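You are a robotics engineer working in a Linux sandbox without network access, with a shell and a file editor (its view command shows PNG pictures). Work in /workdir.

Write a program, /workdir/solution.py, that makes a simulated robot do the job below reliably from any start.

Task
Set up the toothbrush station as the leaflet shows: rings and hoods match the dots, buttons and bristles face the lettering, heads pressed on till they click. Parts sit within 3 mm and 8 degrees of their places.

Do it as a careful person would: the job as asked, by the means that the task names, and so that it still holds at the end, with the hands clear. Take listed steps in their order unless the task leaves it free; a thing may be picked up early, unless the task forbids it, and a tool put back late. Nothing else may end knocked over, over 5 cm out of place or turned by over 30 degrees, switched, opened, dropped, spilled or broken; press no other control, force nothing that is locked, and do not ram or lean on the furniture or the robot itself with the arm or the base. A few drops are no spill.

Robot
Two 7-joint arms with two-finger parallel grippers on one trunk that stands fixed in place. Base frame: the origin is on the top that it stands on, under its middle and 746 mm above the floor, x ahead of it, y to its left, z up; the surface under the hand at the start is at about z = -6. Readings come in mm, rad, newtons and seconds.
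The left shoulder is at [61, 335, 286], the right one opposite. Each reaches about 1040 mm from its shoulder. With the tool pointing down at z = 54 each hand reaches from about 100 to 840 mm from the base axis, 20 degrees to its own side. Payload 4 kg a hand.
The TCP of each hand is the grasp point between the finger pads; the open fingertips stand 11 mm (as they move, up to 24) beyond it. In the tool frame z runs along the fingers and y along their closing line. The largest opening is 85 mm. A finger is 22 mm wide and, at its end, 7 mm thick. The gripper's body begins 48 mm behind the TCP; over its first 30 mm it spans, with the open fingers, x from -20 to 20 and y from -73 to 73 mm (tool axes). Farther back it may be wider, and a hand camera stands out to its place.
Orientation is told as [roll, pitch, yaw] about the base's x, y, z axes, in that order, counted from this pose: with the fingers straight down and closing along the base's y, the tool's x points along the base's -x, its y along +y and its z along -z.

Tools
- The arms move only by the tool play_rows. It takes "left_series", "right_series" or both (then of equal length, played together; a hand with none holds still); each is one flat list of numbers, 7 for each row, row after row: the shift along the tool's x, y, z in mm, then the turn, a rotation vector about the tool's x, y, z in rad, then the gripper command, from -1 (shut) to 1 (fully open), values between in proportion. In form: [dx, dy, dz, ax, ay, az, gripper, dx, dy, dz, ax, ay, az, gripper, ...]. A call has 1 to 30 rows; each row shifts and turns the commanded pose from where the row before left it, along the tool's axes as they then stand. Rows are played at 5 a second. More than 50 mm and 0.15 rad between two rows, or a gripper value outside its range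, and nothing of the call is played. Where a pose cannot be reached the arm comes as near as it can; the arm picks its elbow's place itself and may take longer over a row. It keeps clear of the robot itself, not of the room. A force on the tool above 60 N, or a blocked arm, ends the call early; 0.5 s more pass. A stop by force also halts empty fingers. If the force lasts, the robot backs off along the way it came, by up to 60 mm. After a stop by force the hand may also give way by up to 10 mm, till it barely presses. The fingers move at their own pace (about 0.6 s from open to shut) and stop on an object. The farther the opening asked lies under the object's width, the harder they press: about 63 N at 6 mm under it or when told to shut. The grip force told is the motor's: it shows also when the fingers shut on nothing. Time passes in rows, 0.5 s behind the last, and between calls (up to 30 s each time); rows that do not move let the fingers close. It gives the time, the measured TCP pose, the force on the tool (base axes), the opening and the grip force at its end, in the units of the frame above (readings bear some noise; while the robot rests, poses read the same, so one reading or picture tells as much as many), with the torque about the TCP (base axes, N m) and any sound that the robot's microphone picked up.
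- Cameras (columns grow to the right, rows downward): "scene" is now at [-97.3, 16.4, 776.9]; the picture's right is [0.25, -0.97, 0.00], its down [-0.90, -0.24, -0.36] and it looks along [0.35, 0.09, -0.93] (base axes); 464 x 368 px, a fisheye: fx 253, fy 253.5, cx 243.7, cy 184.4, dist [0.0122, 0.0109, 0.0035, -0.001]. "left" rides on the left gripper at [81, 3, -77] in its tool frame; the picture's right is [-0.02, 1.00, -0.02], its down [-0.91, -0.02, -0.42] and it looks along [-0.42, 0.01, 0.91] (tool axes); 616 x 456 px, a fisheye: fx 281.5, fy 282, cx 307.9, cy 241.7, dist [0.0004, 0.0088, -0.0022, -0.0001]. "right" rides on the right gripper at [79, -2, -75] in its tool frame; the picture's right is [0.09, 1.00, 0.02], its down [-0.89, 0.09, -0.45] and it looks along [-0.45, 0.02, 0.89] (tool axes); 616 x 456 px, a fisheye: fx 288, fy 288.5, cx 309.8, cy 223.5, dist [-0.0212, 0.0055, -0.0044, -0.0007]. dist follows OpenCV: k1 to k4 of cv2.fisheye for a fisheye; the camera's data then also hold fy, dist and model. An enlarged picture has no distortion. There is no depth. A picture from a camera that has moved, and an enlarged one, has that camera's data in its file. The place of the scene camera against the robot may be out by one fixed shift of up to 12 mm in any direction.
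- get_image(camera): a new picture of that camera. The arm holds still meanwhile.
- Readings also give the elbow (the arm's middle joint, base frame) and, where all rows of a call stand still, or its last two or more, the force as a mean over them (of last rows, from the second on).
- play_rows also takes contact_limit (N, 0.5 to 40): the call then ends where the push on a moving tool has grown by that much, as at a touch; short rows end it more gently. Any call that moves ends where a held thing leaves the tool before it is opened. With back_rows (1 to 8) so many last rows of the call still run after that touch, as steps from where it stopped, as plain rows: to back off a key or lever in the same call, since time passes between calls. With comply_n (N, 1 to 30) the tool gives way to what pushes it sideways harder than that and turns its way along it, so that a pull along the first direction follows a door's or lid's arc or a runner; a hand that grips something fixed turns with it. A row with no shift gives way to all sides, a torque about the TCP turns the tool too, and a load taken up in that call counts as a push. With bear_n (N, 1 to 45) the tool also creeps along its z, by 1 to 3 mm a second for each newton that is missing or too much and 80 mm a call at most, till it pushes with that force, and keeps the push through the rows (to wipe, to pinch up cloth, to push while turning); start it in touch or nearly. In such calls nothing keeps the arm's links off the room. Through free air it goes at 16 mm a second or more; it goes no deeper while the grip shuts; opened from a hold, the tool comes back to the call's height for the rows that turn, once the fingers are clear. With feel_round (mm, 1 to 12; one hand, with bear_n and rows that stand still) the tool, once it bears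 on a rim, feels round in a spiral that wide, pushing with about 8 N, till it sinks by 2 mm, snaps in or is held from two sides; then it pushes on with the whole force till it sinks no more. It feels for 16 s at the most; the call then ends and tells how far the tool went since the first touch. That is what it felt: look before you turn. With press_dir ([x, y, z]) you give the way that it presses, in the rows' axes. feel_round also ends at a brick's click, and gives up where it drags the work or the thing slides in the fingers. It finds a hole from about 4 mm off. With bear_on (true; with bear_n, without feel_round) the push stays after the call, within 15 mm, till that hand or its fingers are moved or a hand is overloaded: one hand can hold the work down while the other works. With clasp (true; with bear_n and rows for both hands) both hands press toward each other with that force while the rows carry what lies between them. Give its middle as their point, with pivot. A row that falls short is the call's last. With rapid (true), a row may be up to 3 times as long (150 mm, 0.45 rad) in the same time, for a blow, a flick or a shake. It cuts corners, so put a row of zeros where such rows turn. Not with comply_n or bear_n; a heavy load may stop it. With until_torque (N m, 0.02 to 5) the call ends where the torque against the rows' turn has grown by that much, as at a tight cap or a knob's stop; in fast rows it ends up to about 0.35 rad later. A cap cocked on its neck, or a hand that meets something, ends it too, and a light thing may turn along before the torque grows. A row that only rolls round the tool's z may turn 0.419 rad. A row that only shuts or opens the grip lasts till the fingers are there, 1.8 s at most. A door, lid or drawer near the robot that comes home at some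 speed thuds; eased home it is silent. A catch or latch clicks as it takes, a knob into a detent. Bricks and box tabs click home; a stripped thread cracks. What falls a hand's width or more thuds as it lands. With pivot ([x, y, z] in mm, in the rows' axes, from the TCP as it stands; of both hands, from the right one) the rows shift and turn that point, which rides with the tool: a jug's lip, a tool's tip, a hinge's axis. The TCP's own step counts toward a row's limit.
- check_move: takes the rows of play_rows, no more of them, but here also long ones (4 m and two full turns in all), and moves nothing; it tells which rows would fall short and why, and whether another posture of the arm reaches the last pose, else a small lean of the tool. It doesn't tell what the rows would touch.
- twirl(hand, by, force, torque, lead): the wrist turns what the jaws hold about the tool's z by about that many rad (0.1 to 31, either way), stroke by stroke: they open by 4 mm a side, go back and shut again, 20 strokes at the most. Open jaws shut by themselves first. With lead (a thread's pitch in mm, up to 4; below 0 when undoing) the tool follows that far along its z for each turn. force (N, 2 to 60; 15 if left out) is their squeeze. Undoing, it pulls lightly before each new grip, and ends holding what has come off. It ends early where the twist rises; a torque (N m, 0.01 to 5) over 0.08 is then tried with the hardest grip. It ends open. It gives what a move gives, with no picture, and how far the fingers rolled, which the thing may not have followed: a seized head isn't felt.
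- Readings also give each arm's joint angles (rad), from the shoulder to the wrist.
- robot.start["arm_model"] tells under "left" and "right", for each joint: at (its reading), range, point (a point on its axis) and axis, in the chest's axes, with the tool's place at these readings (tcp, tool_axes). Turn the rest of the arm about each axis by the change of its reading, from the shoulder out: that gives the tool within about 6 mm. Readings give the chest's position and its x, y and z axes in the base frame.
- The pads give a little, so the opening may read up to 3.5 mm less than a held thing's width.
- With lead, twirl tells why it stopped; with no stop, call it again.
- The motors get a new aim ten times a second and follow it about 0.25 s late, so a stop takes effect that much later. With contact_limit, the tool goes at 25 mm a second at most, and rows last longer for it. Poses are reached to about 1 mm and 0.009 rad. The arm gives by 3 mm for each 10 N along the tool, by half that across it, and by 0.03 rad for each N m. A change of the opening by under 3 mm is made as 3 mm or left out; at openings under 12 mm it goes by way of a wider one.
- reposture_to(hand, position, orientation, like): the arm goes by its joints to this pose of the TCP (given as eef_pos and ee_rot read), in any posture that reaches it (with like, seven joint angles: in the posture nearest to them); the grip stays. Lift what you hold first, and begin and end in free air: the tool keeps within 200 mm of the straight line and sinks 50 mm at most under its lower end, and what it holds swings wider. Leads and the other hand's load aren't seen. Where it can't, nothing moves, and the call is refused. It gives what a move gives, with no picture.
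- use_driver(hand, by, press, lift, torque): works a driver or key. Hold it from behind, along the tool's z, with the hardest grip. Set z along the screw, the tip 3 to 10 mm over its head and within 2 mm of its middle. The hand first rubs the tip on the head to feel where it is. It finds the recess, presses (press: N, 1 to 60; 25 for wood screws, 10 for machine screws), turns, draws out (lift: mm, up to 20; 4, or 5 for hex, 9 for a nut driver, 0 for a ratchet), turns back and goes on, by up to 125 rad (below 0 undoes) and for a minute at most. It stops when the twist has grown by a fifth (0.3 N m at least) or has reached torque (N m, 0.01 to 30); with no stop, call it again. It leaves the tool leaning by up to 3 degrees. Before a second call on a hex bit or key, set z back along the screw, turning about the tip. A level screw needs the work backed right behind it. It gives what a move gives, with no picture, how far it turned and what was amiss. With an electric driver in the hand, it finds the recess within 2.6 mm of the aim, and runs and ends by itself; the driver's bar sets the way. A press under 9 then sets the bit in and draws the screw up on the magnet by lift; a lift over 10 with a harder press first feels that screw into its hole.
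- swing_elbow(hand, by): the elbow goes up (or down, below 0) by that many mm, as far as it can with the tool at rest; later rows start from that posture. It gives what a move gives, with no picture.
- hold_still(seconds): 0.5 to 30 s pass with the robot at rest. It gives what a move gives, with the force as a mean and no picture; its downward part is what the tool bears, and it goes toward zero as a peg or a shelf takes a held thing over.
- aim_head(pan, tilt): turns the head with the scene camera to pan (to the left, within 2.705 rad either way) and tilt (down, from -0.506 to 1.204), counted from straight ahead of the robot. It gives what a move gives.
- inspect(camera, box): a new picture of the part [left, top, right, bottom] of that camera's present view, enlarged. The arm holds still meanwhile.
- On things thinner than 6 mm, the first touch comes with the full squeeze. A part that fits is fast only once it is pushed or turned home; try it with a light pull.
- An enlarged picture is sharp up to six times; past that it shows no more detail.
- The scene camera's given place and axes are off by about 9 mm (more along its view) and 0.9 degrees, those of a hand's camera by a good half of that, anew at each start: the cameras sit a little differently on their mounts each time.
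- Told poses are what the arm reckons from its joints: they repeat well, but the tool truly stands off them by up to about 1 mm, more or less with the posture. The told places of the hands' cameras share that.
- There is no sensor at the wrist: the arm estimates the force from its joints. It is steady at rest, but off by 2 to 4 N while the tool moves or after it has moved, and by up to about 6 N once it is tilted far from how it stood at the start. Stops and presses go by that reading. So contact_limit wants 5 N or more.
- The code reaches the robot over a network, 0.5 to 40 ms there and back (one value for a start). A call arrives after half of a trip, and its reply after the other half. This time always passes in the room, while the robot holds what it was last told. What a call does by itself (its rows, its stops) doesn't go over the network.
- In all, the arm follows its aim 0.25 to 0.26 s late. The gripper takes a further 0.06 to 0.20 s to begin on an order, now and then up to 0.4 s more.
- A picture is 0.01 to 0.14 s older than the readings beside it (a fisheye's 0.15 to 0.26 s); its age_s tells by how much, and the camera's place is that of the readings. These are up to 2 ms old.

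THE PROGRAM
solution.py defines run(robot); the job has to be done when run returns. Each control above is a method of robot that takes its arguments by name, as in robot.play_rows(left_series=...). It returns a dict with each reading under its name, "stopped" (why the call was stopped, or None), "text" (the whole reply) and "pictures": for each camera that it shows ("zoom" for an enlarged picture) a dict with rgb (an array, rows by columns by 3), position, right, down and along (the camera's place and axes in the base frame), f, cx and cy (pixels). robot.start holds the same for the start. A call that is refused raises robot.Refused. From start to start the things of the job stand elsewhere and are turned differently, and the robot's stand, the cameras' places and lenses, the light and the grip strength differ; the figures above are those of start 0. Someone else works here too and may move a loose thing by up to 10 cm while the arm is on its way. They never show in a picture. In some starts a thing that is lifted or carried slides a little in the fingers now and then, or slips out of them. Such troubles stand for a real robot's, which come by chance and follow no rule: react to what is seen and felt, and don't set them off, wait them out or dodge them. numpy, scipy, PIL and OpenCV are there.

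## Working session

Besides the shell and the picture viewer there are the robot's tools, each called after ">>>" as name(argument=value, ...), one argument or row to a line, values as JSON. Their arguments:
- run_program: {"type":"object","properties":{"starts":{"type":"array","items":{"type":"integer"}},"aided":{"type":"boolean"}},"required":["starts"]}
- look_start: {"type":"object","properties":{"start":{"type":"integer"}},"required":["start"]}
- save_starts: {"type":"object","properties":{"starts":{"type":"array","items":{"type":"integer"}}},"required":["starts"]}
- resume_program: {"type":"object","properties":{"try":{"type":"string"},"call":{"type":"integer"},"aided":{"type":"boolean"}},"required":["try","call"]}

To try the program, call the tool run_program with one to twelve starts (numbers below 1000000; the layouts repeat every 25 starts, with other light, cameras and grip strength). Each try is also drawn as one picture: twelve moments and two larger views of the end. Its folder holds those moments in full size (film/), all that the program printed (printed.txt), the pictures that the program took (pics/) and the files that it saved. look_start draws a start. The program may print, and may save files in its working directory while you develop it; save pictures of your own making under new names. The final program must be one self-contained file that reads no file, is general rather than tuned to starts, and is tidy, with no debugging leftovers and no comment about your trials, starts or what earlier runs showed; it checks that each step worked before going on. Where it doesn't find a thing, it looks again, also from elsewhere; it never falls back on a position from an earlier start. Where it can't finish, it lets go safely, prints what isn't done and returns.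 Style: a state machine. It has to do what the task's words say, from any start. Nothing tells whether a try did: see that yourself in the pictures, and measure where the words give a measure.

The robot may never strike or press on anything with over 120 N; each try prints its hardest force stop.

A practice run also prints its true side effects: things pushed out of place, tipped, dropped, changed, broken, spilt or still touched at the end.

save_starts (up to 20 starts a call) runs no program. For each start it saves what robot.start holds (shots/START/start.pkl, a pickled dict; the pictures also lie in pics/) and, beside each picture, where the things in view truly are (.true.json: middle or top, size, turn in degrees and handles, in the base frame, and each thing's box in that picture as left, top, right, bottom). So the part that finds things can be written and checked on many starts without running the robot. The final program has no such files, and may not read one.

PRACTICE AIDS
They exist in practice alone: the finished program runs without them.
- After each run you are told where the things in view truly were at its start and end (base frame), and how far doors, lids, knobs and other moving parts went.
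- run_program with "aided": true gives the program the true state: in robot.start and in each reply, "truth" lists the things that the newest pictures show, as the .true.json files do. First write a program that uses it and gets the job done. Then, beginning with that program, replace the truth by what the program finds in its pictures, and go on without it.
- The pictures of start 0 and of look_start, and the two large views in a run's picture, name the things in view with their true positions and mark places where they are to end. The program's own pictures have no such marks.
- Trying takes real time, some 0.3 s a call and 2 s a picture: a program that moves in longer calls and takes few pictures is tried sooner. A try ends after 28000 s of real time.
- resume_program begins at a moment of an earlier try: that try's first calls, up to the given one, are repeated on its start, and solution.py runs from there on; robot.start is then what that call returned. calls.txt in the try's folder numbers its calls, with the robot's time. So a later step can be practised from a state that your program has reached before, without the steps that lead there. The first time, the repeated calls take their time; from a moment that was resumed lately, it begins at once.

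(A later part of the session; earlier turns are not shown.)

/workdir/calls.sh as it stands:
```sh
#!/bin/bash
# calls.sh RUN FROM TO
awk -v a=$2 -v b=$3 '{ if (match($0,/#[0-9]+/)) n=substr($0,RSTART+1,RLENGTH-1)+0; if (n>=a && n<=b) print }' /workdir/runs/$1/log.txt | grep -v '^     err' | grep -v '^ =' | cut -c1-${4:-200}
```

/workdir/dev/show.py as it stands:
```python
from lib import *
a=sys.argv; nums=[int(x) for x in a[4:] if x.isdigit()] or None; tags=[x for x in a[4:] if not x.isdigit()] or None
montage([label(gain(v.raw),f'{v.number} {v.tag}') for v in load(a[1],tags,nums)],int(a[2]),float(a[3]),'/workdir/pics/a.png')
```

```bash
cd /workdir && ./calls.sh 025_start29 361 369 150; echo; ./calls.sh 025_start29 388 398 150; echo; ./calls.sh 025_start29 458 468 150; echo; ./calls.sh 025_start29 616 622 150; python dev/show.py 025_start29 4 0.46 359 361 364 382 397 457 468 475
```

```text
   look #361 APPROACH ring
 * track red ring True [-0.25  0.86  0.24] 0.0° [0.69 0.96]  TRUTH-err [-1.6  4.9 -9.9] 0.0° tilt 0
!! approach -> CHOOSE #361 red ring []
>> CHOOSE #361
== #361 red ring  right cost 6.1 tilt 0.00 0.00 w 20.4 34 grasp [ 0.01  0.   26.16] (334.4 -237.1 -5.1 | 0.0° lean 0.1°) cpu 0.7
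>> APPROACH #361
   #362 595.4 play 5  r [334.6, -237.1, 122.7] [0.0, -0.002, 1.832] F [-0.8, 0.2, -0.8] Tz 0.19 o 34.6 0.0 q [0.5, 0.3, 0.2, 2.3, -0.1, 0.6, -1.5]  
   look #363 APPROACH ring
 * track red ring True [ 0.53 -1.52  0.01] 0.0° [0.78 0.9 ]  TRUTH-err [-1.1  3.4 -9.9] 0.0° tilt 0
   #364 597.4 play 7  r [335.0, -239.2, 33.9] [0.0, -0.002, 1.832] F [0.3, 0.0, -0.3] Tz 0.13 o 34.6 0.0 q [0.4, 0.5, 0.1, 2.4, -0.2, 0.3, -1.4]  
   look #365 APPROACH ring
 * track red ring True [-0.59  1.71  0.22] 0.0° [0.7  0.96]  TRUTH-err [-1.7  5.1 -9.7] 0.0° tilt 0
>> GRASP #365
   #366 598.2 play 1  r [334.9, -237.0, 33.9] [0.0, 0.0, 1.832] F [0.5, -0.4, -0.8] Tz 0.13 o 34.6 0.1 q [0.4, 0.5, 0.1, 2.4, -0.2, 0.3, -1.4]  
   #367 599.5 play 3 {'contact_limit': 8} r [334.4, -236.6, 27.2] [0.0, 0.0, 1.832] F [-1.4, -0.8, 0.5] Tz 0.19 o 34.6 0.1 q [0.4, 0.6, 0.1, 2.4, -0.2
   #368 600.2 play 1  r [334.2, -237.3, 34.5] [0.0, -0.002, 1.832] F [0.0, 0.6, -1.0] Tz 0.17 o 34.6 0.0 q [0.4, 0.5, 0.1, 2.4, -0.2, 0.3, -1.4]  
!! grasp -> SEARCH #368 red ring ['red ring']
>> SEARCH #368
   #369 602.3 play 7  r [334.3, -237.1, 330.3] [-0.002, -0.002, 1.832] F [-0.4, -0.2, -0.3] Tz 0.14 o 34.6 0.1 q [0.6, -0.1, 0.3, 1.8, 0.0, 1.4, -1.6]

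   #388 636.8 play 1  r [390.1, -270.0, 109.3] [0.0, -0.002, 3.021] F [0.0, -0.4, -0.3] Tz 0.22 o 24.8 0.1 q [-0.1, 0.4, -0.4, 2.1, 0.3, 0.6, -0.6]  
   #389 638.7 play 7 {'contact_limit': 8} r [390.5, -270.2, 77.4] [0.0, -0.002, 3.021] F [-1.0, -0.2, 1.1] Tz 0.19 o 24.8 0.1 q [-0.1, 0.5, -0.3, 2.2,
   #390 639.8 play 1  r [390.5, -270.2, 77.4] [0.0, -0.002, 3.012] F [-1.9, -0.6, -0.8] Tz 0.21 o 11.2 68.4 q [-0.1, 0.5, -0.3, 2.2, 0.3, 0.5, -0.6]  
>> LIFT #390
   #391 641.1 play 4  r [390.3, -270.1, 107.7] [0.0, -0.002, 3.012] F [-2.1, -1.5, 0.2] Tz 0.2 o 11.2 68.7 q [-0.1, 0.4, -0.4, 2.1, 0.3, 0.6, -0.6]  
>> CARRY #391
   #392 643.1 play 7  r [441.7, -200.3, 173.4] [-0.002, -0.002, -3.14] F [-1.1, -2.2, 0.5] Tz 0.07 o 11.2 68.3 q [-0.0, 0.4, -0.5, 1.8, 0.2, 0.9, -0.6
>> AIM #392
   #393 644.2 play 6  r [441.0, -200.0, 122.9] [-0.002, -0.003, -3.14] F [-0.9, -0.1, 0.8] Tz 0.14 o 0.0 55.0 q [0.0, 0.5, -0.4, 1.9, 0.3, 0.8, -0.6] 
!! EXC aim #393 Halted ['stopped in row 4 (right hand): the held thing left the tool; the commanded pose is now the measured one']
>> RECOVER #393
   #394 644.9 play 1  r [441.0, -200.0, 122.9] [-0.002, -0.002, -3.14] F [-1.4, -0.1, 0.9] Tz 0.14 o 0.0 55.7 q [0.0, 0.5, -0.4, 1.9, 0.3, 0.8, -0.6] 
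>> RELEASE #394
   #395 645.8 play 1  r [441.0, -200.0, 122.9] [-0.002, -0.002, -3.14] F [-1.4, -0.1, 0.8] Tz 0.14 o 18.0 0.1 q [0.0, 0.5, -0.4, 1.9, 0.3, 0.8, -0.6] 
   #396 647.3 play 5  r [441.2, -200.1, 159.9] [-0.002, -0.002, -3.14] F [-1.3, 1.4, -0.7] Tz 0.19 o 18.0 0.0 q [-0.0, 0.4, -0.5, 1.9, 0.2, 0.9, -0.6]
>> VERIFY #396
   look #397 VERIFY head
 * track head False [0. 0. 0.] 0.0° [0.25 0.23] 
!! verify -> SEARCH #397 head ['head']
>> SEARCH #397
   #398 648.9 play 4  r [441.1, -199.6, 329.9] [-0.002, 0.0, -3.14] F [-0.2, 0.6, -1.7] Tz 0.02 o 18.0 0.1 q [-0.0, 0.3, -0.5, 1.5, 0.1, 1.4, -0.4]  

   #458 743.8 play 11 {'contact_limit': 8} r [336.1, -49.6, 216.8] [0.007, 0.011, -1.375] F [-1.4, -2.3, -2.0] Tz 0.21 o 15.1 68.8 q [0.3, 0.4, -0.6, 
 * insert head [-0.63  0.76  5.16] PRESS clicks 0
>> PRESS #458
   #459 744.5 play 1  r [336.5, -49.5, 215.3] [0.009, 0.011, -1.375] F [-1.9, -1.0, 0.0] Tz 0.2 o 15.1 68.5 q [0.3, 0.4, -0.6, 1.8, 0.2, 1.0, 0.7]  
   #460 745.2 play 1  r [336.6, -49.4, 215.3] [0.009, 0.011, -1.375] F [-2.2, -1.2, 3.1] Tz 0.2 o 15.1 68.6 q [0.3, 0.4, -0.6, 1.8, 0.2, 1.0, 0.7]  
   #461 745.9 play 1  r [337.0, -49.1, 215.2] [0.01, 0.011, -1.375] F [-2.5, -1.7, 7.2] Tz 0.2 o 15.1 67.9 q [0.3, 0.4, -0.6, 1.8, 0.2, 1.0, 0.7]  
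   #462 746.6 play 1  r [337.3, -49.1, 215.1] [0.012, 0.011, -1.375] F [-2.4, -0.9, 12.2] Tz 0.16 o 15.1 68.8 q [0.3, 0.4, -0.6, 1.8, 0.2, 1.0, 0.7]  
   #463 747.4 play 1  r [336.7, -49.5, 213.2] [0.014, 0.011, -1.375] F [0.4, -1.2, 13.1] Tz 0.22 o 15.1 68.7 q [0.3, 0.4, -0.6, 1.8, 0.2, 1.0, 0.7]  
   #464 748.1 play 1  r [337.1, -48.9, 210.7] [0.012, 0.01, -1.375] F [-0.4, -1.1, 12.4] Tz 0.16 o 15.1 69.0 q [0.3, 0.4, -0.6, 1.8, 0.2, 1.0, 0.7]  [
   #465 748.8 play 1  r [336.6, -50.1, 210.8] [0.009, 0.01, -1.375] F [0.5, 0.3, 1.1] Tz 0.15 o 15.1 68.7 q [0.3, 0.4, -0.6, 1.8, 0.2, 1.0, 0.7]  
 * press head [-0.13  0.26 -0.84] RELEASE clicks 1
>> RELEASE #465
   #466 749.7 play 1  r [336.5, -50.3, 210.7] [0.007, 0.01, -1.375] F [0.0, 0.6, 0.4] Tz 0.13 o 21.2 0.0 q [0.3, 0.4, -0.6, 1.8, 0.2, 1.0, 0.7]  
   #467 751.2 play 5  r [335.7, -50.4, 246.7] [0.009, 0.012, -1.375] F [-1.6, -0.3, -1.6] Tz 0.13 o 21.6 0.1 q [0.3, 0.3, -0.6, 1.8, 0.2, 1.1, 0.8]  
>> VERIFY #467
   look #468 VERIFY head
 * track head False [0. 0. 0.] 0.0° [0.35 0.75] 
!! verify -> INSPECT #468 head []
>> INSPECT #468

   #616 957.3 play 1  r [341.2, -49.4, 254.7] [-0.007, 0.012, 0.187] F [-0.6, -0.5, -1.9] Tz 0.15 o 11.2 68.3 q [0.8, 0.3, -0.0, 1.7, 0.0, 1.2, 2.5]  
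   #617 960.0 play 11 {'contact_limit': 8} r [341.3, -49.5, 202.8] [-0.007, 0.012, 0.187] F [-0.9, -1.2, 1.0] Tz 0.16 o 11.2 68.9 q [0.8, 0.3, 0.0, 1.
 * insert head [-0.86 -0.35 -8.62] AIM clicks 0
!! insert -> AIM #617 head []
>> AIM #617
   #618 961.1 play 5  r [341.6, -50.4, 255.2] [-0.005, 0.011, 0.186] F [-0.6, 1.3, -2.2] Tz 0.06 o 0.0 55.3 q [0.8, 0.3, -0.0, 1.7, -0.0, 1.2, 2.6] st
!! EXC aim #618 Halted ['heard: thud', 'stopped in row 4 (right hand): the held thing left the tool; the commanded pose is now the measured one']
>> RECOVER #618
   #619 961.8 play 1  r [341.7, -50.2, 255.1] [-0.005, 0.011, 0.186] F [-0.7, 1.2, -2.0] Tz 0.06 o 0.0 55.4 q [0.8, 0.3, -0.0, 1.7, -0.0, 1.2, 2.6]  
>> RELEASE #619
   #620 962.8 play 1  r [341.7, -50.2, 255.0] [-0.005, 0.011, 0.186] F [-0.7, 1.2, -2.0] Tz 0.07 o 18.0 0.0 q [0.8, 0.3, -0.0, 1.7, -0.0, 1.2, 2.6]  
   #621 964.3 play 5  r [341.6, -50.8, 291.5] [-0.005, 0.011, 0.186] F [-1.1, 0.7, -0.4] Tz 0.08 o 18.0 0.1 q [0.8, 0.2, -0.0, 1.6, 0.0, 1.3, 2.6]  
>> VERIFY #621
   look #622 VERIFY head
 * track head False [0. 0. 0.] 0.0° [0.05 0.  ] 
!! verify -> INSPECT #622 head []
>> INSPECT #622
```

View /workdir/pics/a.png

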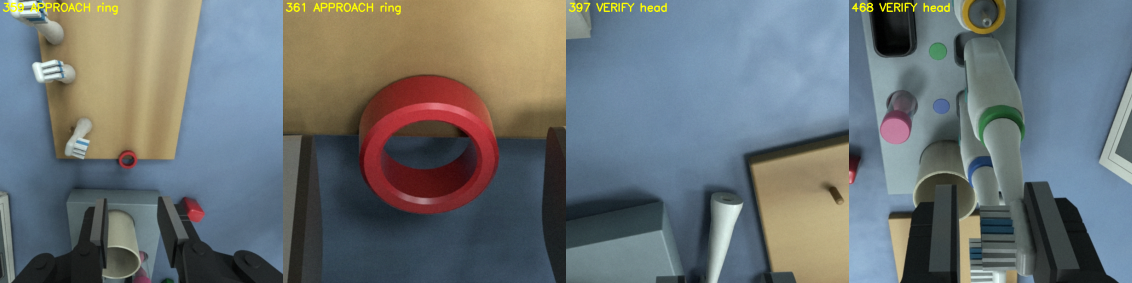

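```bash
cd /workdir && wc -l src/*.py && cat src/a_geometry.py src/b_shapes.py src/c_view.py
```

```text
  129 src/a_geometry.py
  156 src/b_shapes.py
  119 src/c_view.py
  113 src/d_station.py
  151 src/e_fit.py
  120 src/f_find.py
   56 src/g_hand.py
  181 src/h_arm.py
  187 src/i_plan.py
  153 src/j_scene.py
  466 src/k_job.py
 1831 total
"""Sets up the toothbrush station: timer and tray, beakers, handles, rings, heads, hoods.

Lengths are in mm, angles in rad, poses are 4x4 matrices in the base frame. A part's own frame
has its origin in the middle of its foot, z up and its front (button, bristles) toward -y.
"""
import collections
import contextlib
import copy
import enum
import functools
import itertools

import cv2
import numpy as np
from scipy.optimize import least_squares
from scipy.spatial import ConvexHull
from scipy.spatial.transform import Rotation

# ---------------------------------------------------------------- geometry

X, Y, Z = np.eye(3)
QUARTER = np.pi / 2


def turn(vector):
    """The pose that turns by a rotation vector."""
    pose = np.eye(4)
    pose[:3, :3] = cv2.Rodrigues(np.array(vector, float))[0]
    return pose


def shift(vector):
    pose = np.eye(4)
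    pose[:3, 3] = vector
    return pose


def standing(position, yaw=0.0):
    return shift(position) @ turn(Z * yaw)


def at_height(pose, z):
    return shift(Z * (z - pose[2, 3])) @ pose


def inverse(pose):
    back = np.eye(4)
    back[:3, :3] = pose[:3, :3].T
    back[:3, 3] = -pose[:3, 3] @ pose[:3, :3]
    return back


def apply(pose, points):
    return np.asarray(points, float) @ pose[:3, :3].T + pose[:3, 3]


def rotvec(pose):
    return Rotation.from_matrix(pose[:3, :3]).as_rotvec()


def apart(first, second, distance, angle):
    """Whether two poses differ by more than that."""
    return norm((first - second)[:3, 3]) > distance or norm(rotvec(inverse(first) @ second)) > angle


def heading(vector):
    return float(np.arctan2(vector[1], vector[0]))


def yaw_of(pose):
    return heading(pose[:, 0])


def lean_of(pose):
    return float(np.arccos(np.clip(pose[2, 2], -1, 1)))


def wrap(angle, period=2 * np.pi):
    return (angle + period / 2) % period - period / 2


def norm(vectors):
    return np.linalg.norm(vectors, axis=-1)


def unit(vectors):
    return vectors / np.maximum(norm(vectors), 1e-9)[..., None]


def outline(z, half_x, half_y=None, corner=None, at=(0.0, 0.0), steps=7):
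    """Points round a level rounded rectangle; round a circle if only half_x is given."""
    if half_y is None:
        half_y = corner = half_x
    points = []
    for quarter, (sx, sy) in enumerate(((1, 1), (-1, 1), (-1, -1), (1, -1))):
        for angle in (quarter + np.linspace(0, 1, steps + 1)) * np.pi / 2:
            points.append((at[0] + sx * (half_x - corner) + corner * np.cos(angle),
                           at[1] + sy * (half_y - corner) + corner * np.sin(angle), z))
    points = np.array(points)
    return points[norm(points - np.roll(points, 1, 0)) > 1e-6]


def corners(xs, ys, zs):
    return np.array(list(itertools.product(xs, ys, zs)), float)


def ball(centre, radius):
    """Points all round a centre."""
    return centre + radius * unit(corners((-1, 0, 1), (-1, 0, 1), (-1, 0, 1)))


def grid(xs, ys, z):
    """Points of a level plane, indexed [y, x]."""
    gx, gy = np.meshgrid(xs, ys)
    return np.stack([gx, gy, np.full(gx.shape, float(z))], -1)


def peaks(score, radius, floor, most):
    """Indices of the highest local maxima of a map, the best first."""
    score = score.astype(np.float32)
    size = 2 * radius + 1
    top = (score >= cv2.dilate(score, np.ones((size, size), np.uint8))) & (score > floor)
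    found = []
    for index in np.argwhere(top)[np.argsort(-score[top])]:
        if all(np.abs(index - other).max() > radius for other in found):
            found.append(index)
            if len(found) == most:
                break
    return [tuple(index) for index in found]
# ---------------------------------------------------------------- the parts' shapes


class Solid:
    """A convex body of one paint."""

    def __init__(self, paint, *points, planes=None):
        self.paint = paint
        self.points = np.vstack(points)
        self.planes = np.unique(ConvexHull(self.points).equations.round(5), axis=0) if planes is None else planes

    def moved(self, pose):
        return Solid(self.paint, apply(pose, self.points), planes=self.planes @ inverse(pose))

    def scaled(self, scale):
        return Solid(self.paint, self.points * scale, planes=self.planes * [1, 1, 1, scale])

    def skin(self, spacing):
        """Points all over the surface."""
        patches = [self.points]
        for triangle in self.points[ConvexHull(self.points).simplices]:
            count = int(2 * norm(triangle - np.roll(triangle, 1, 0)).max() / spacing) + 1
            weights = [(i, j, count - i - j) for i in range(count + 1) for j in range(count + 1 - i)]
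            patches.append(np.array(weights) @ triangle / count)
        points = np.vstack(patches)
        return points[np.unique((points // spacing).astype(int), axis=0, return_index=True)[1]]

    def hides(self, points, eye, margin=0.0):
        """Which points are out of the eye's sight behind this body, grown by margin."""
        height = points @ self.planes[:, :3].T + self.planes[:, 3] - margin
        rise = (eye - points) @ self.planes[:, :3].T
        rise[np.abs(rise) < 1e-9] = 1e-9
        crossing = -height / rise
        enter = np.where(rise < 0, crossing, 0.0).max(-1)
        leave = np.where(rise > 0, crossing, 1.0).min(-1)
        return np.maximum(enter, 0.0) < np.minimum(leave, 1.0)


class Shape:
    """Solids, and marks: closed curves on the surface, each with the direction that it faces."""

    def __init__(self, solids, marks=()):
        self.solids = solids
        self.marks = marks
        self.points = np.vstack([solid.points for solid in solids])
        self.middle = (self.points.min(0) + self.points.max(0)) / 2
        self.radius = norm(self.points - self.middle).max()

    def scaled(self, scale):
        return Shape([solid.scaled(scale) for solid in self.solids],
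                     [(curve * scale, facing) for curve, facing in self.marks])


def lathe(paint, *profile):
    """A round solid through (z, radius) sections."""
    return Solid(paint, *(outline(z, radius) for z, radius in profile))


def loft(paint, *sections):
    """A solid through (z, half x, half y, corner radius) sections."""
    return Solid(paint, *(outline(*section, steps=4) for section in sections))


def on_front(y, z, *size):
    """A mark on a face that looks toward -y."""
    return outline(y, *size, at=(0, z))[:, [0, 2, 1]], -Y


STATION_TOP = 34.0
WELL_FLOOR = 12.0
COLUMNS = (-75.0, -25.0, 25.0, 75.0)
SOCKET_Y = 28.0
DOTS = np.array([(x, -2.0, STATION_TOP + 0.4) for x in COLUMNS])
DOT_RADIUS = 7.5
WELLS = ([("timer", (72, -37), (14.1,)), ("tray", (-30, -37), (57, 18, 10))]
         + [("beaker", (x, 0), (26.5,)) for x in (135, -135)]
         + [("handle", (x, SOCKET_Y), (15.1, 16.6, 9.1)) for x in COLUMNS[::-1]])
OWN_SIZE = ("leaflet", "board")
SYMMETRY = {"timer": 24, "beaker": 24, "ring": 24, "tray": 2, "hood": 2, "rack": 2, "board": 2,
            "handle": 1, "head": 1, "station": 1, "leaflet": 1}
RACK_SOCKETS = np.array([(x, 0.0, 6.0) for x in (-84, -28, 28, 84)])

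SHAPES = {
    "timer": Shape([lathe("pink", (0, 11), (1, 12), (13, 12), (13.7, 11.3)),
                    lathe("pink", (58.3, 11.3), (59, 12), (71, 12), (72, 11)),
                    lathe("pink", (13.7, 8), (24, 8), (36, 1)), lathe("pink", (36, 1), (48, 8), (58.3, 8))],
                   [(outline(72, 11), Z)]),
    "tray": Shape([loft("black", (34, 53, 13.8, 6.4), (34.1, 53, 13.8, 6.4)),
                   loft("steel", (0, 53, 14.5, 7), (34, 55, 15.8, 8.3))]),
    "beaker": Shape([lathe("cream", (0, 21.7), (2, 23.2), (78, 27.1))], [(outline(78, 25.1), Z)]),
    "handle": Shape([loft("white", (0, 11, 12.5, 6), (2, 13, 14.5, 8), (101, 12.8, 14.5, 8), (126, 10.9, 12.4, 7.5),
                          (128, 10.3, 11.8, 7)),
                     lathe("collar", (128, 7), (135.7, 7), (137, 5.7)),
                     lathe("steel", (137, 2), (160, 2), (161, 1))],
                    [on_front(-14.7, 68, 7, 28, 1), on_front(-15.5, 85, 5)]),
    "ring": Shape([lathe("own", (0, 10), (0.8, 10.7), (8.8, 10.7))], [(outline(8.8, 7.4), Z), (outline(0, 8), -Z)]),
    "head": Shape([lathe("white", (0, 8.5), (4, 8.5), (14, 6.4)),
                   lathe("white", (14, 6.4), (31, 5.4), (52, 3.3), (55, 3.3)),
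                   loft("white", (55, 5, 2.8, 1), (56, 5.8, 3.5, 1.5), (76.3, 5.8, 3.5, 1.5), (77.3, 5, 2.8, 1)),
                   Solid("white", corners((-5.3, 5.3), (-12, -3), (56.5, 76)))]),
    "hood": Shape([loft("own", (0, 9.3, 10.9, 3.6), (27.2, 9.2, 10.8, 3.7), (29, 7.4, 9.1, 2))],
                  [(outline(0, 7, 8.8, 1.5), -Z)]),
    "station": Shape([loft("grey", (0, 170, 62, 3), (STATION_TOP, 170, 62, 3))],
                     [(outline(z, DOT_RADIUS, at=(x, y)), Z) for x, y, z in DOTS]
                     + [(outline(STATION_TOP, *size, at=at), Z) for _, at, size in WELLS]),
    "rack": Shape([loft("wood", (0, 117, 29, 1), (25, 117, 29, 1))],
                  [(outline(25, 16.5, 18, 4, at=at), Z) for at in RACK_SOCKETS]),
    "board": Shape([loft("wood", (0, 110, 75, 1), (10, 110, 75, 1))]),
    "leaflet": Shape([Solid("white", corners((-210, 210), (0, 4), [4]), corners((-210, 210), (149, 153), [261])),
                      Solid("white", corners((-210, 210), (0, 186), (0, 4)))]),
}


class Thing:
    """A part or a piece of the surroundings, where it is believed to be."""

    def __init__(self, kind, scale, pose, colour=None):
        self.kind = kind
        self.scale = scale
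        self.pose = pose
        self.colour = colour
        self.shape = SHAPES[kind].scaled(scale)
        self.paint = colour or self.shape.solids[0].paint

    def __str__(self):
        return f"{self.colour} {self.kind}" if self.colour else self.kind

    def at(self, pose):
        """The same thing at another pose."""
        twin = copy.copy(self)
        twin.pose = pose
        return twin

    def grown(self, share):
        return Thing(self.kind, self.scale * (1 + share), self.pose, self.colour) if share else self

    @property
    def middle(self):
        return apply(self.pose, self.shape.middle)

    @property
    def bottom(self):
        return self.points()[:, 2].min()

    @property
    def top(self):
        return self.points()[:, 2].max()

    def point(self, nominal):
        return apply(self.pose, np.asarray(nominal, float) * self.scale)

    def points(self):
        return apply(self.pose, self.shape.points)

    def solids(self):
        return [solid.moved(self.pose) for solid in self.shape.solids]
# ---------------------------------------------------------------- pictures

# Vivid paints: hue and its spread in degrees, least saturation.
HUES = {"red": (351, 22, 0.5), "yellow": (285, 13, 0.7), "green": (218, 33, 0.33), "blue": (126, 27, 0.38),
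        "pink": (26, 17, 0.28), "wood": (310, 16, 0.33)}
# Pale paints: redness, blueness and their spread, range of brightness.
GREYS = {"white": (0.07, -0.06, 0.11, -1.0, 2.0), "cream": (0.11, -0.27, 0.17, -1.7, 2.0),
         "black": (0.05, -0.02, 0.17, -9.0, -0.8)}


def sample(image, pixels):
    """Interpolates an image at pixels[..., (column, row)]; zero outside of it."""
    flat = np.asarray(pixels, np.float32).reshape(-1, 2)
    count = len(flat)
    padded = np.zeros((count // 1024 + 1, 1024, 2), np.float32)
    padded.reshape(-1, 2)[:count] = np.clip(flat, -9, 9999)
    values = cv2.remap(image, padded, None, cv2.INTER_LINEAR).astype(np.float32)
    return values.reshape(-1, *image.shape[2:])[:count].reshape(np.shape(pixels)[:-1] + image.shape[2:])


def tone_of(rgb):
    """Logarithmic colour: redness and blueness against green, and brightness."""
    level = np.log(np.asarray(rgb, np.float32) + 6)
    return np.stack([level[..., 0] - level[..., 1], level[..., 2] - level[..., 1], level.mean(-1)], -1)


def ramp(value, zero, one):
    return np.clip((value - zero) / (one - zero), 0, 1)


def likenesses(tone):
    """For each paint, how much tones look like it. They are counted from the tone of the station's top."""
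    red, blue, light = cv2.split(tone)
    saturation, angle = cv2.cartToPolar(red, blue, angleInDegrees=True)
    for paint, (hue, spread, vivid) in HUES.items():
        off = 180 - np.abs(np.abs(angle - hue) - 180)
        yield paint, ramp(off, spread + 5, spread - 5) * ramp(saturation, 0.75 * vivid, 1.25 * vivid)
    for paint, (redness, blueness, spread, too_dark, too_light) in GREYS.items():
        yield paint, (ramp(cv2.magnitude(red - redness, blue - blueness), spread + 0.03, spread - 0.03)
                      * ramp(light, too_dark - 0.15, too_dark + 0.15) * ramp(light, too_light + 0.15, too_light - 0.15))


class Camera:
    """What is known of one camera: its lens, the errors of its mount and of its arm, its colour cast."""

    def __init__(self, name, picture):
        self.name = name
        self.focal = np.array([picture["f"], picture["fy"]])
        self.centre = np.array([picture["cx"], picture["cy"]])
        self.distortion = np.array(picture["dist"])
        self.size = np.array(picture["rgb"].shape[1::-1])
        self.correction = np.eye(4)
        self.bias = np.zeros(3)
        self.white = np.zeros(3, np.float32)

    def box(self, points):
        """The square of the fisheye picture round points that are given in the camera's frame."""
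        radial = np.maximum(norm(points[:, :2]), 1e-9)
        angle = np.minimum(np.arctan2(radial, points[:, 2]), 1.0)
        bent = angle * (1 + (angle[:, None] ** np.array([2, 4, 6, 8])) @ self.distortion)
        pixels = points[:, :2] * (bent / radial)[:, None] * self.focal + self.centre
        half = np.clip(np.ptp(pixels, axis=0).max() / 2, 30, self.size[1] / 2 - 20)
        middle = np.clip((pixels.min(0) + pixels.max(0)) / 2, half, self.size - half)
        return [float(v) for v in (*(middle - half), *(middle + half))]


def told_pose(picture):
    pose = shift(picture["position"])
    axes = np.array([picture["right"], picture["down"], picture["along"]]).T
    pose[:3, :3] = Rotation.from_matrix(axes).as_matrix()
    return pose


class View:
    """An enlarged (pinhole) picture. screens are the solids of the robot that stand in it."""

    def __init__(self, camera, picture, screens=()):
        self.camera = camera
        self.told = told_pose(picture)
        self.focal = picture["f"]
        self.centre = np.array([picture["cx"], picture["cy"]])
        self.rgb = cv2.GaussianBlur(picture["rgb"], (0, 0), 0.8)
        self.size = np.array(self.rgb.shape[1::-1])
        self.screens = list(screens)
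        self.settle()

    def settle(self):
        """Takes over what is now known of the camera."""
        self.pose = shift(self.camera.bias) @ self.told @ self.camera.correction
        self.eye = self.pose[:3, 3]
        lens = np.array([[self.focal, 0, self.centre[0]], [0, self.focal, self.centre[1]], [0, 0, 1]])
        self.matrix = lens @ inverse(self.pose)[:3]
        self.layers = {}

    def layer(self, paint):
        """How much each pixel looks like a paint, from 0 to 255; "clear" is 255 where no screen stands."""
        if not self.layers:
            clear = self.layers["clear"] = np.full(self.rgb.shape[:2], 255, np.uint8)
            for solid in self.screens:
                cv2.fillConvexPoly(clear, cv2.convexHull(self.project(solid.points).astype(np.int32)), 0)
            for name, share in likenesses(tone_of(self.rgb) - self.camera.white):
                self.layers[name] = (share * clear).astype(np.uint8)
        return self.layers[paint]

    def share(self, paint, pixels):
        return sample(self.layer(paint), pixels) / 255

    def project(self, points):
        image = points @ self.matrix[:, :3].T + self.matrix[:, 3]
        return image[..., :2] / np.maximum(image[..., 2:], 1.0)

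    def contains(self, pixels, margin=2):
        return ((pixels >= margin) & (pixels < self.size - 1 - margin)).all(-1)

    def shows(self, points):
        return self.share("clear", self.project(points)) > 0.5

    def pixels_per_mm(self, points):
        return self.focal / np.maximum(points @ self.matrix[2, :3] + self.matrix[2, 3], 1.0)
```

```bash
cd /workdir && cat src/d_station.py src/e_fit.py src/f_find.py
```

```text
# ---------------------------------------------------------------- the station and the cameras' errors

DOT_TONES = {"red": (1.2, -0.1), "yellow": (0.3, -1.3), "green": (-0.8, -0.6), "blue": (-0.4, 0.5)}


def find_station(view, z):
    """Looks for the row of four coloured dots at about height z. Returns the station or None."""
    step = 2.0
    plane = grid(np.arange(0, 640, step), np.arange(-500, 500, step), z)
    pixels = view.project(plane)
    tone = sample(tone_of(view.rgb), pixels)
    chroma = np.ascontiguousarray(tone[..., :2])
    spot = norm(cv2.GaussianBlur(chroma, (0, 0), 3 / step) - cv2.GaussianBlur(chroma, (0, 0), 8 / step))
    spot *= view.contains(pixels, 8)
    found = peaks(spot, 6, 0.12, 60)
    if len(found) < 4:
        return None
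    spots = np.array([plane[index] for index in found])
    best = 0.03, None
    for first, last in itertools.permutations(spots, 2):
        scale = norm(last - first) / (COLUMNS[-1] - COLUMNS[0])
        if not 0.8 < scale < 1.2:
            continue
        gaps = norm(np.linspace(first, last, 4)[:, None] - spots)
        if gaps.min(1).max() > 4:
            continue
        pose = standing((first + last) / 2, heading(last - first)) @ shift(-DOTS.mean(0) * scale)
        station = Thing("station", scale, pose)

        def brightness(xs):
            points = station.point([(x, SOCKET_Y, STATION_TOP) for x in xs])
            return tone_of(sample(view.rgb, view.project(points)))[:, 2].mean()

        clearness = brightness((-50, 0, 50)) - brightness(COLUMNS)
        if clearness > best[0]:
            best = clearness, station
    return best[1]


def read_dot(view, station, index, reach):
    """Where one dot shows within reach of its expected place: (pixel, tone against the top) or None."""
    step = 0.4
    span = np.arange(-(reach + DOT_RADIUS + 2), reach + DOT_RADIUS + 2, step)
    plane = station.point(grid(span, span, 0) + DOTS[index])
    pixels = view.project(plane)
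    if not view.contains(pixels).all():
        return None
    rgb = sample(view.rgb, pixels)
    chroma = tone_of(rgb)[..., :2]
    chroma = chroma - np.median(chroma, (0, 1))
    vivid = cv2.GaussianBlur(norm(chroma), (0, 0), 1.5)
    middle = np.unravel_index(cv2.GaussianBlur(vivid, (0, 0), 4 / step).argmax(), vivid.shape)
    labels = cv2.connectedComponents((vivid > vivid[middle] / 2).astype(np.uint8))[1]
    blob = (labels == labels[middle]).astype(np.uint8)
    brush = cv2.getStructuringElement(cv2.MORPH_ELLIPSE, (11, 11))
    core, wide = cv2.erode(blob, brush) > 0, cv2.dilate(blob, brush)
    around = cv2.dilate(wide, np.ones((5, 5), np.uint8)) > wide
    if vivid[middle] < 0.25 or not core.any() or not around.any():
        return None
    dot, top = np.median(rgb[core], 0), np.median(rgb[around], 0)
    across = dot - top * (dot @ top) / (top @ top)
    share = np.where(core, 1.0, np.clip((rgb @ across / (dot @ across) - 0.2) / 0.6, 0, 1) * wide)
    centre = (plane * share[..., None]).sum((0, 1)) / share.sum()
    disc = norm(plane - centre) < DOT_RADIUS * station.scale
    if np.abs(share - disc).sum() > 0.2 * disc.sum():
        return None
    return view.project(centre), (tone_of(dot) - tone_of(top))[:2]


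def read_dots(views, station, reach):
    """All dots that show clearly, as (view, index, pixel, tone)."""
    seen = ((view, index, read_dot(view, station, index, reach)) for view in views for index in range(4))
    return [(view, index, *dot) for view, index, dot in seen if dot]


def calibrate(sightings, station):
    """Fits the cameras' errors to dots seen from many sides. Returns the station and the mean misfit in mm."""
    views = list(dict.fromkeys(view for view, *_ in sightings))
    cameras = list(dict.fromkeys(view.camera for view in views))
    spread = np.array([5.0, 5.0, 7.0, 0.012, 0.012, 0.012, 0.8, 0.8, 0.8])

    def misfit(x):
        for camera, error in zip(cameras, x[5:].reshape(-1, 9) * spread):
            camera.correction, camera.bias = shift(error[:3]) @ turn(error[3:6]), error[6:]
        for view in views:
            view.settle()
        dots = apply(standing(x[:3], x[3]), DOTS * x[4])
        gaps = [(view.project(dots[index]) - pixel) / view.pixels_per_mm(dots[index])
                for view, index, pixel, _ in sightings]
        return np.concatenate(gaps + [0.4 * x[5:]])

    first = np.r_[station.pose[:3, 3], yaw_of(station.pose), station.scale, np.zeros(9 * len(cameras))]
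    rough = least_squares(misfit, first, x_scale="jac").x
    best = least_squares(misfit, rough, x_scale="jac", loss="soft_l1", f_scale=0.6).x
    gaps = misfit(best)[:2 * len(sightings)].reshape(-1, 2)
    return Thing("station", best[4], standing(best[:3], best[3])), float(norm(gaps).mean())


def balance(views, station):
    """Takes the tone of the station's top as each camera's neutral."""
    top = station.point([(x, y, STATION_TOP) for x in (-100, -50, 0, 50, 100) for y in (-2, 54)])
    for camera in {view.camera for view in views}:
        tones = [tone_of(sample(view.rgb, view.project(top)))[view.shows(top)] for view in views if view.camera is camera]
        camera.white = np.median(np.vstack(tones), 0)
    for view in views:
        view.settle()


def dot_colours(sightings):
    """The colours' names in the order of the station's columns."""
    tones = [np.median([tone for _, at, _, tone in sightings if at == index], 0) for index in range(4)]
    return max(itertools.permutations(DOT_TONES),
               key=lambda names: sum(unit(tone) @ unit(np.array(DOT_TONES[name])) for tone, name in zip(tones, names)))
# ---------------------------------------------------------------- fitting a shape to pictures

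GRAZING = 0.12
SCATTER = np.vstack([np.zeros(7), np.random.default_rng(0).normal(size=(39, 7))])

Contour = collections.namedtuple("Contour", "points normals painted")


def trace(curve, view):
    """Evenly spaced points round the convex outline of some points, with its outward normals in the picture."""
    pixels = view.project(curve)
    order = cv2.convexHull(pixels.astype(np.float32), returnPoints=False)[:, 0]
    sides = np.roll(pixels[order], -1, 0) - pixels[order]
    ends = np.cumsum(norm(sides))
    count = int(np.clip(2.5 * np.sqrt(ends[-1]), 8, 140))
    way = (np.arange(count) + 0.5) / count * ends[-1]
    side = np.searchsorted(ends, way)
    share = ((ends[side] - way) / np.maximum(norm(sides[side]), 1e-9))[:, None]
    points = curve[order][side] * share + np.roll(curve[order], -1, 0)[side] * (1 - share)
    return points, unit(sides[side])[:, ::-1] * (1, -1)


def contour(thing, view, blockers=()):
    """The edges of a thing that a view should show; painted tells those that border its main paint."""
    solids = thing.solids()
    curves = [solid.points for solid in solids]
    for curve, facing in thing.shape.marks:
        curve = apply(thing.pose, curve)
        if unit(view.eye - curve.mean(0)) @ thing.pose[:3, :3] @ facing > GRAZING:
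            curves.append(curve)
    traces = [trace(curve, view) for curve in curves]
    points, normals = (np.vstack(column) for column in zip(*traces))
    owner = np.repeat(np.arange(len(traces)), [len(found) for found, _ in traces])
    painted = np.isin(owner, [index for index, solid in enumerate(solids) if solid.paint == solids[0].paint])
    pixels = view.project(points)
    seen = view.contains(pixels, 6)
    for index, solid in enumerate(solids if len(solids) > 1 else ()):
        covered = solid.hides(points, view.eye, -0.2)
        if solid.paint == solids[0].paint:
            covered |= painted & solid.hides(points, 2 * points - view.eye, 0.1)
        seen &= ~covered | (owner == index)
    low, high = pixels.min(0), pixels.max(0)
    for solid in (*view.screens, *blockers):
        spread = view.project(solid.points)
        if (spread.min(0) < high).all() and (spread.max(0) > low).all():
            seen[seen] = ~solid.hides(points[seen], view.eye, 0.6)
    return Contour(points[seen], normals[seen], painted[seen])


def edges_near(view, edge, reach):
    """The clearest steps of colour across a contour: their offsets in mm and their strengths from 0 to 1."""
    zoom = view.pixels_per_mm(edge.points)
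    span = int(max(reach * zoom.mean(), 3)) + 3
    steps = np.arange(-span, span + 1)
    lines = view.project(edge.points)[:, None] + edge.normals[:, None] * steps[:, None]
    along = edge.normals[:, None, ::-1] * (1.5, -1.5)
    tone = tone_of(np.mean([sample(view.rgb, lines + side * along) for side in (-1, 0, 1)], 0) + 6)
    change = norm((tone[:, 4:] + tone[:, 3:-1] - tone[:, 1:-3] - tone[:, :-4]) * (1.0, 1.0, 0.5))
    change *= view.contains(lines[:, 2:-2], 4)
    before, here, after = change[:, :-2], change[:, 1:-1], change[:, 2:]
    height = np.where((here > before) & (here >= after), here, 0)
    offsets = steps[3:-3] + 0.5 * (after - before) / np.maximum(2 * here - before - after, 1e-6)
    rows, best = np.arange(len(height))[:, None], np.argsort(-height, 1)[:, :4]
    height = height[rows, best]
    strength = ramp(height, 0.04, 0.14) * np.sqrt(height / np.maximum(height[:, :1], 1e-6))
    return np.where(height > 0, offsets[rows, best], 0) / zoom[:, None], strength


def blur_of(view, edge):
    """How closely, in mm, a contour can be expected to meet the edges in a view."""
    zoom = view.pixels_per_mm(edge.points)
    return np.hypot(0.8 / zoom, 0.2 + view.focal / zoom / 1000)


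def looks_round(thing, views):
    """Whether the views can't tell how a thing is turned about its own axis."""
    if thing.kind == "handle":
        return all(unit(thing.middle - view.eye) @ thing.pose[:3, 1] < 2 * GRAZING for view in views)
    return SYMMETRY[thing.kind] > 2


def descend(errors, slopes, offsets, strength, blur, slack):
    """Moves each of many guessed errors to where it meets most edges. Returns the likeliest outcome."""
    for share in (1.0, 1.0, 0.8, 0.6, 0.5, 0.4, 0.3):
        gaps = offsets - (errors @ slopes.T)[..., None]
        weights = strength * np.exp(-0.5 * gaps ** 2 / ((share * slack) ** 2 + blur[:, None] ** 2))
        support = weights.sum(-1) + 0.15
        likelihood = 0.25 * np.log(support).sum(-1) - 0.5 * (errors ** 2).sum(-1)
        weights *= (0.25 / support / blur ** 2)[..., None]
        normal = (slopes.T * weights.sum(-1)[:, None]) @ slopes + np.eye(7)
        errors = np.linalg.solve(normal, ((weights * offsets).sum(-1) @ slopes)[..., None])[..., 0]
    return errors[likelihood.argmax()]


def fit(thing, views, spread, blockers=(), frame=None, reach=5.0):
    """The thing moved onto the edges in views.

    spread tells how far it may be off: three shifts and three turns, along the axes of frame."""
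    frame = shift(thing.point((0, 0, thing.shape.middle[2]))) if frame is None else frame
    spread = np.array([*spread, 0.03 * (thing.kind in OWN_SIZE)])
    if looks_round(thing, views) and abs(thing.pose[:3, 2] @ frame[:3, 2]) > 0.9:
        spread[5] = 0
    error = np.zeros(7)

    def moved():
        step = error * spread
        return thing.at(frame @ shift(step[:3]) @ turn(step[3:6]) @ inverse(frame) @ thing.pose).grown(step[6])

    for width, guesses in ((reach, 1.3 * SCATTER), (reach / 2, 0.6 * SCATTER[:12]), (1.5, SCATTER[:1])):
        columns = []
        for view in views:
            edge = contour(moved(), view, blockers)
            if len(edge.points) < 6:
                continue
            pixels = view.project(edge.points)
            across = (edge.normals @ view.matrix[:2, :3]
                      - (edge.normals * pixels).sum(1)[:, None] * view.matrix[2, :3]) / view.focal
            lever = np.cross(edge.points - frame[:3, 3], across)
            swell = ((edge.points - thing.pose[:3, 3]) * across).sum(1)
            slopes = np.column_stack([across @ frame[:3, :3], lever @ frame[:3, :3], swell]) * spread
            offsets, strength = edges_near(view, edge, width)
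            columns.append((slopes, offsets + (slopes @ error)[:, None], strength, blur_of(view, edge)))
        if not columns:
            break
        error = descend(error + guesses, *(np.concatenate(column) for column in zip(*columns)), width / 4)
    return moved()


def agreement(thing, views, blockers=()):
    """The shares of a thing's visible contour that lie on edges and that have its paint inside."""
    hits, paints = [], []
    for view in views:
        edge = contour(thing, view, blockers)
        if len(edge.points) < 6:
            continue
        offsets, strength = edges_near(view, edge, 1.5)
        blur = blur_of(view, edge)
        hits += list((np.minimum(1.5 * strength, 1) * np.exp(-0.25 * (offsets / blur[:, None]) ** 2)).max(1))
        depth = (blur + 0.7) * view.pixels_per_mm(edge.points)
        if thing.paint in (*HUES, *GREYS):
            inside = view.project(edge.points) - edge.normals * depth[:, None]
            paints += list(view.share(thing.paint, inside)[edge.painted])
    return sum(hits) / (len(hits) + 3), sum(paints) / (len(paints) + 3)


def best_fit(guesses, views, spread, blockers=(), frame=None):
    """Fits each guess. Returns the one that the views bear out best, the first if in doubt."""
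    found = [fit(guess, views, spread, blockers, frame) for guess in guesses]
    scores = np.array([agreement(thing, views, blockers) for thing in found]) @ (1, 0.3)
    scores[0] += 0.05
    return found[scores.argmax()]
# ---------------------------------------------------------------- finding things

# The sides, other than the foot, on which a part can lie.
SIDES = {"timer": (X,), "beaker": (X,), "ring": (X,), "tray": (Y,), "hood": (X, Y, Z),
         "handle": (X, -X, Y, -Y), "head": (X, -X, Y, -Y)}
ON_SUPPORT = (2, 2, 0.3, 0, 0, 0.2)


def resting(thing, down):
    """The thing lying on that side, with its middle above the origin."""
    planes = ConvexHull(thing.shape.points - thing.shape.middle).equations
    face = planes[(planes[:, :3] @ down / -planes[:, 3]).argmax()]
    roll = unit(np.cross(face[:3], -Z) + 1e-6 * X) * np.arccos(np.clip(-face[2], -1, 1))
    return thing.at(shift(Z * -face[3]) @ turn(roll) @ shift(-thing.shape.middle))


def spun(thing, angle):
    """The thing turned about the upright line through its middle."""
    return thing.at(standing(thing.middle, angle) @ shift(-thing.middle) @ thing.pose)


def blobs(thing, views, area, z, most):
    """Places in an area (two corners) at which all views show about as much of the paint as this thing has."""
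    points = np.vstack([solid.points for solid in thing.solids() if solid.paint == thing.shape.solids[0].paint])
    size = np.sqrt(ConvexHull(points[:, :2]).volume / np.pi)
    step = max(size / 8, 2.5)
    cells = tuple(int(count) + 1 for count in (area[1] - area[0]) / step)
    low, height = z + points[:, 2].min(), np.ptp(points[:, 2])
    levels = (0.2, 0.5, 0.8) if height > 2.5 * size else (0.6,)
    sums = np.zeros((2, *cells[::-1]), np.float32)
    for view, level in itertools.product(views, levels):
        plane = np.array([[step, 0, area[0][0]], [0, step, area[0][1]], [0, 0, low + level * height], [0, 0, 1]])
        for total, paint in zip(sums, (thing.paint, "clear")):
            total += cv2.warpPerspective(view.layer(paint), view.matrix @ plane, cells,
                                         flags=cv2.INTER_NEAREST | cv2.WARP_INVERSE_MAP)
    votes = (sums[0] / (sums[1] + 75 * len(levels))) ** 2
    score = cv2.GaussianBlur(votes, (0, 0), 0.6 * size / step) - cv2.GaussianBlur(votes, (0, 0), 1.6 * size / step)
    return [np.r_[area[0] + step * np.array(index[::-1]), 0] for index in peaks(score, int(size / step), 0.006, most)]


def best_views(thing, views, most=5, blockers=()):
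    """The few views that show a thing most fully and sharply."""
    points = thing.points()[::len(thing.shape.points) // 24 + 1]
    worth = []
    for view in views:
        seen = view.shows(points)
        for solid in blockers if seen.any() else ():
            seen &= ~solid.hides(points, view.eye)
        worth.append(seen.mean() ** 2 * view.pixels_per_mm(thing.middle))
    return [views[index] for index in np.argsort(worth)[::-1][:most] if worth[index] > 0.02]


def contrast(thing, views, shifts, depth, blockers=()):
    """For each shift of a thing, how much more of its paint lies inside its contour than outside."""
    total, weight = np.zeros(len(shifts)), 6.0
    for view in views:
        edge = contour(thing, view, blockers)
        some = np.flatnonzero(edge.painted)[::edge.painted.sum() // 48 + 1]
        pixels = view.project(edge.points[some] + shifts[:, None])
        across = edge.normals[some] * np.maximum(depth * view.pixels_per_mm(edge.points[some]), 1.5)[:, None]
        inside, outside = view.share(thing.paint, np.stack([pixels - across, pixels + 1.3 * across]))
        seen = view.share("clear", pixels + 1.3 * across)
        total += ((inside - outside) * seen).sum(1)
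        weight = weight + seen.sum(1)
    return total / weight


def close_in(thing, views, blockers=(), period=0.0):
    """The thing shifted and turned on its support to where it stands out most, and how much it does."""
    radius = norm((thing.points() - thing.middle)[:, :2]).max()
    step = max(radius / 10, 1.5)
    angles = np.linspace(0, period, int(period * radius / step / 2) + 1, endpoint=False) if period > 1 else [0]
    growths = [0]
    for count in (4, 2, 2, 2):
        span = np.arange(-count, count + 1) * step
        shifts = grid(span, span, 0).reshape(-1, 3)
        options = [spun(thing, angle).grown(growth) for angle in angles for growth in growths]
        scores = np.array([contrast(option, views, shifts, max(step, 1.2), blockers) for option in options])
        which, where = np.unravel_index(scores.argmax(), scores.shape)
        thing = options[which].at(shift(shifts[where]) @ options[which].pose)
        if scores.max() < 0.15 or step < 1:
            break
        changes = np.array([0, -1, 1]) * step / radius
        angles, growths = changes if period > 1 else [0], changes / 2 if thing.kind in OWN_SIZE else [0]
        step /= 2
    return thing, scores.max()


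def shade(thing, views, blockers=()):
    """The evidence that a thing's first mark (a handle's panel, a hood's mouth) is dark wherever it should show."""
    curve, facing = thing.shape.marks[0]
    inner, outer = (apply(thing.pose, curve + unit(curve - curve.mean(0)) * (1.6 * side)) for side in (-1, 1))
    if thing.kind == "handle":
        inner, outer = (thing.point(corners((-x, x), [y], range(44, 96, 5))) for x, y in ((4, -14.7), (10, -12.7)))
    evidence = 0.0
    for view in views:
        squareness = unit(view.eye - inner.mean(0)) @ thing.pose[:3, :3] @ facing
        seen = view.shows(inner) & view.shows(outer)
        for solid in blockers:
            seen[seen] = ~solid.hides(inner[seen], view.eye)
        inside, outside = (tone_of(sample(view.rgb, view.project(points)))[:, 2] for points in (inner, outer))
        evidence += ramp(squareness, 0.05, 0.35) * ((ramp(outside - inside, 0.05, 0.35) - 0.35) * seen).mean()
    return evidence


def oriented(thing, views, blockers=()):
    """Of the ways round that give about the same contour, the one that the views bear out."""
    if thing.kind == "handle":
        twists = [turn(Z * angle) for angle in np.arange(12) * np.pi / 6]
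    elif thing.kind == "hood":
        twists = [turn(X * flip) @ turn(Z * angle) for flip in (0, np.pi) for angle in (0, QUARTER)]
    else:
        return thing
    middle = shift(thing.shape.middle)
    options = []
    for twist in twists:
        option = thing.at(thing.pose @ middle @ twist @ inverse(middle))
        option.pose = shift(Z * (thing.bottom - option.bottom)) @ option.pose
        options.append(fit(option, views, ON_SUPPORT, blockers))
    return max(options, key=lambda option: shade(option, views, blockers) + 4 * agreement(option, views, blockers)[0])
```

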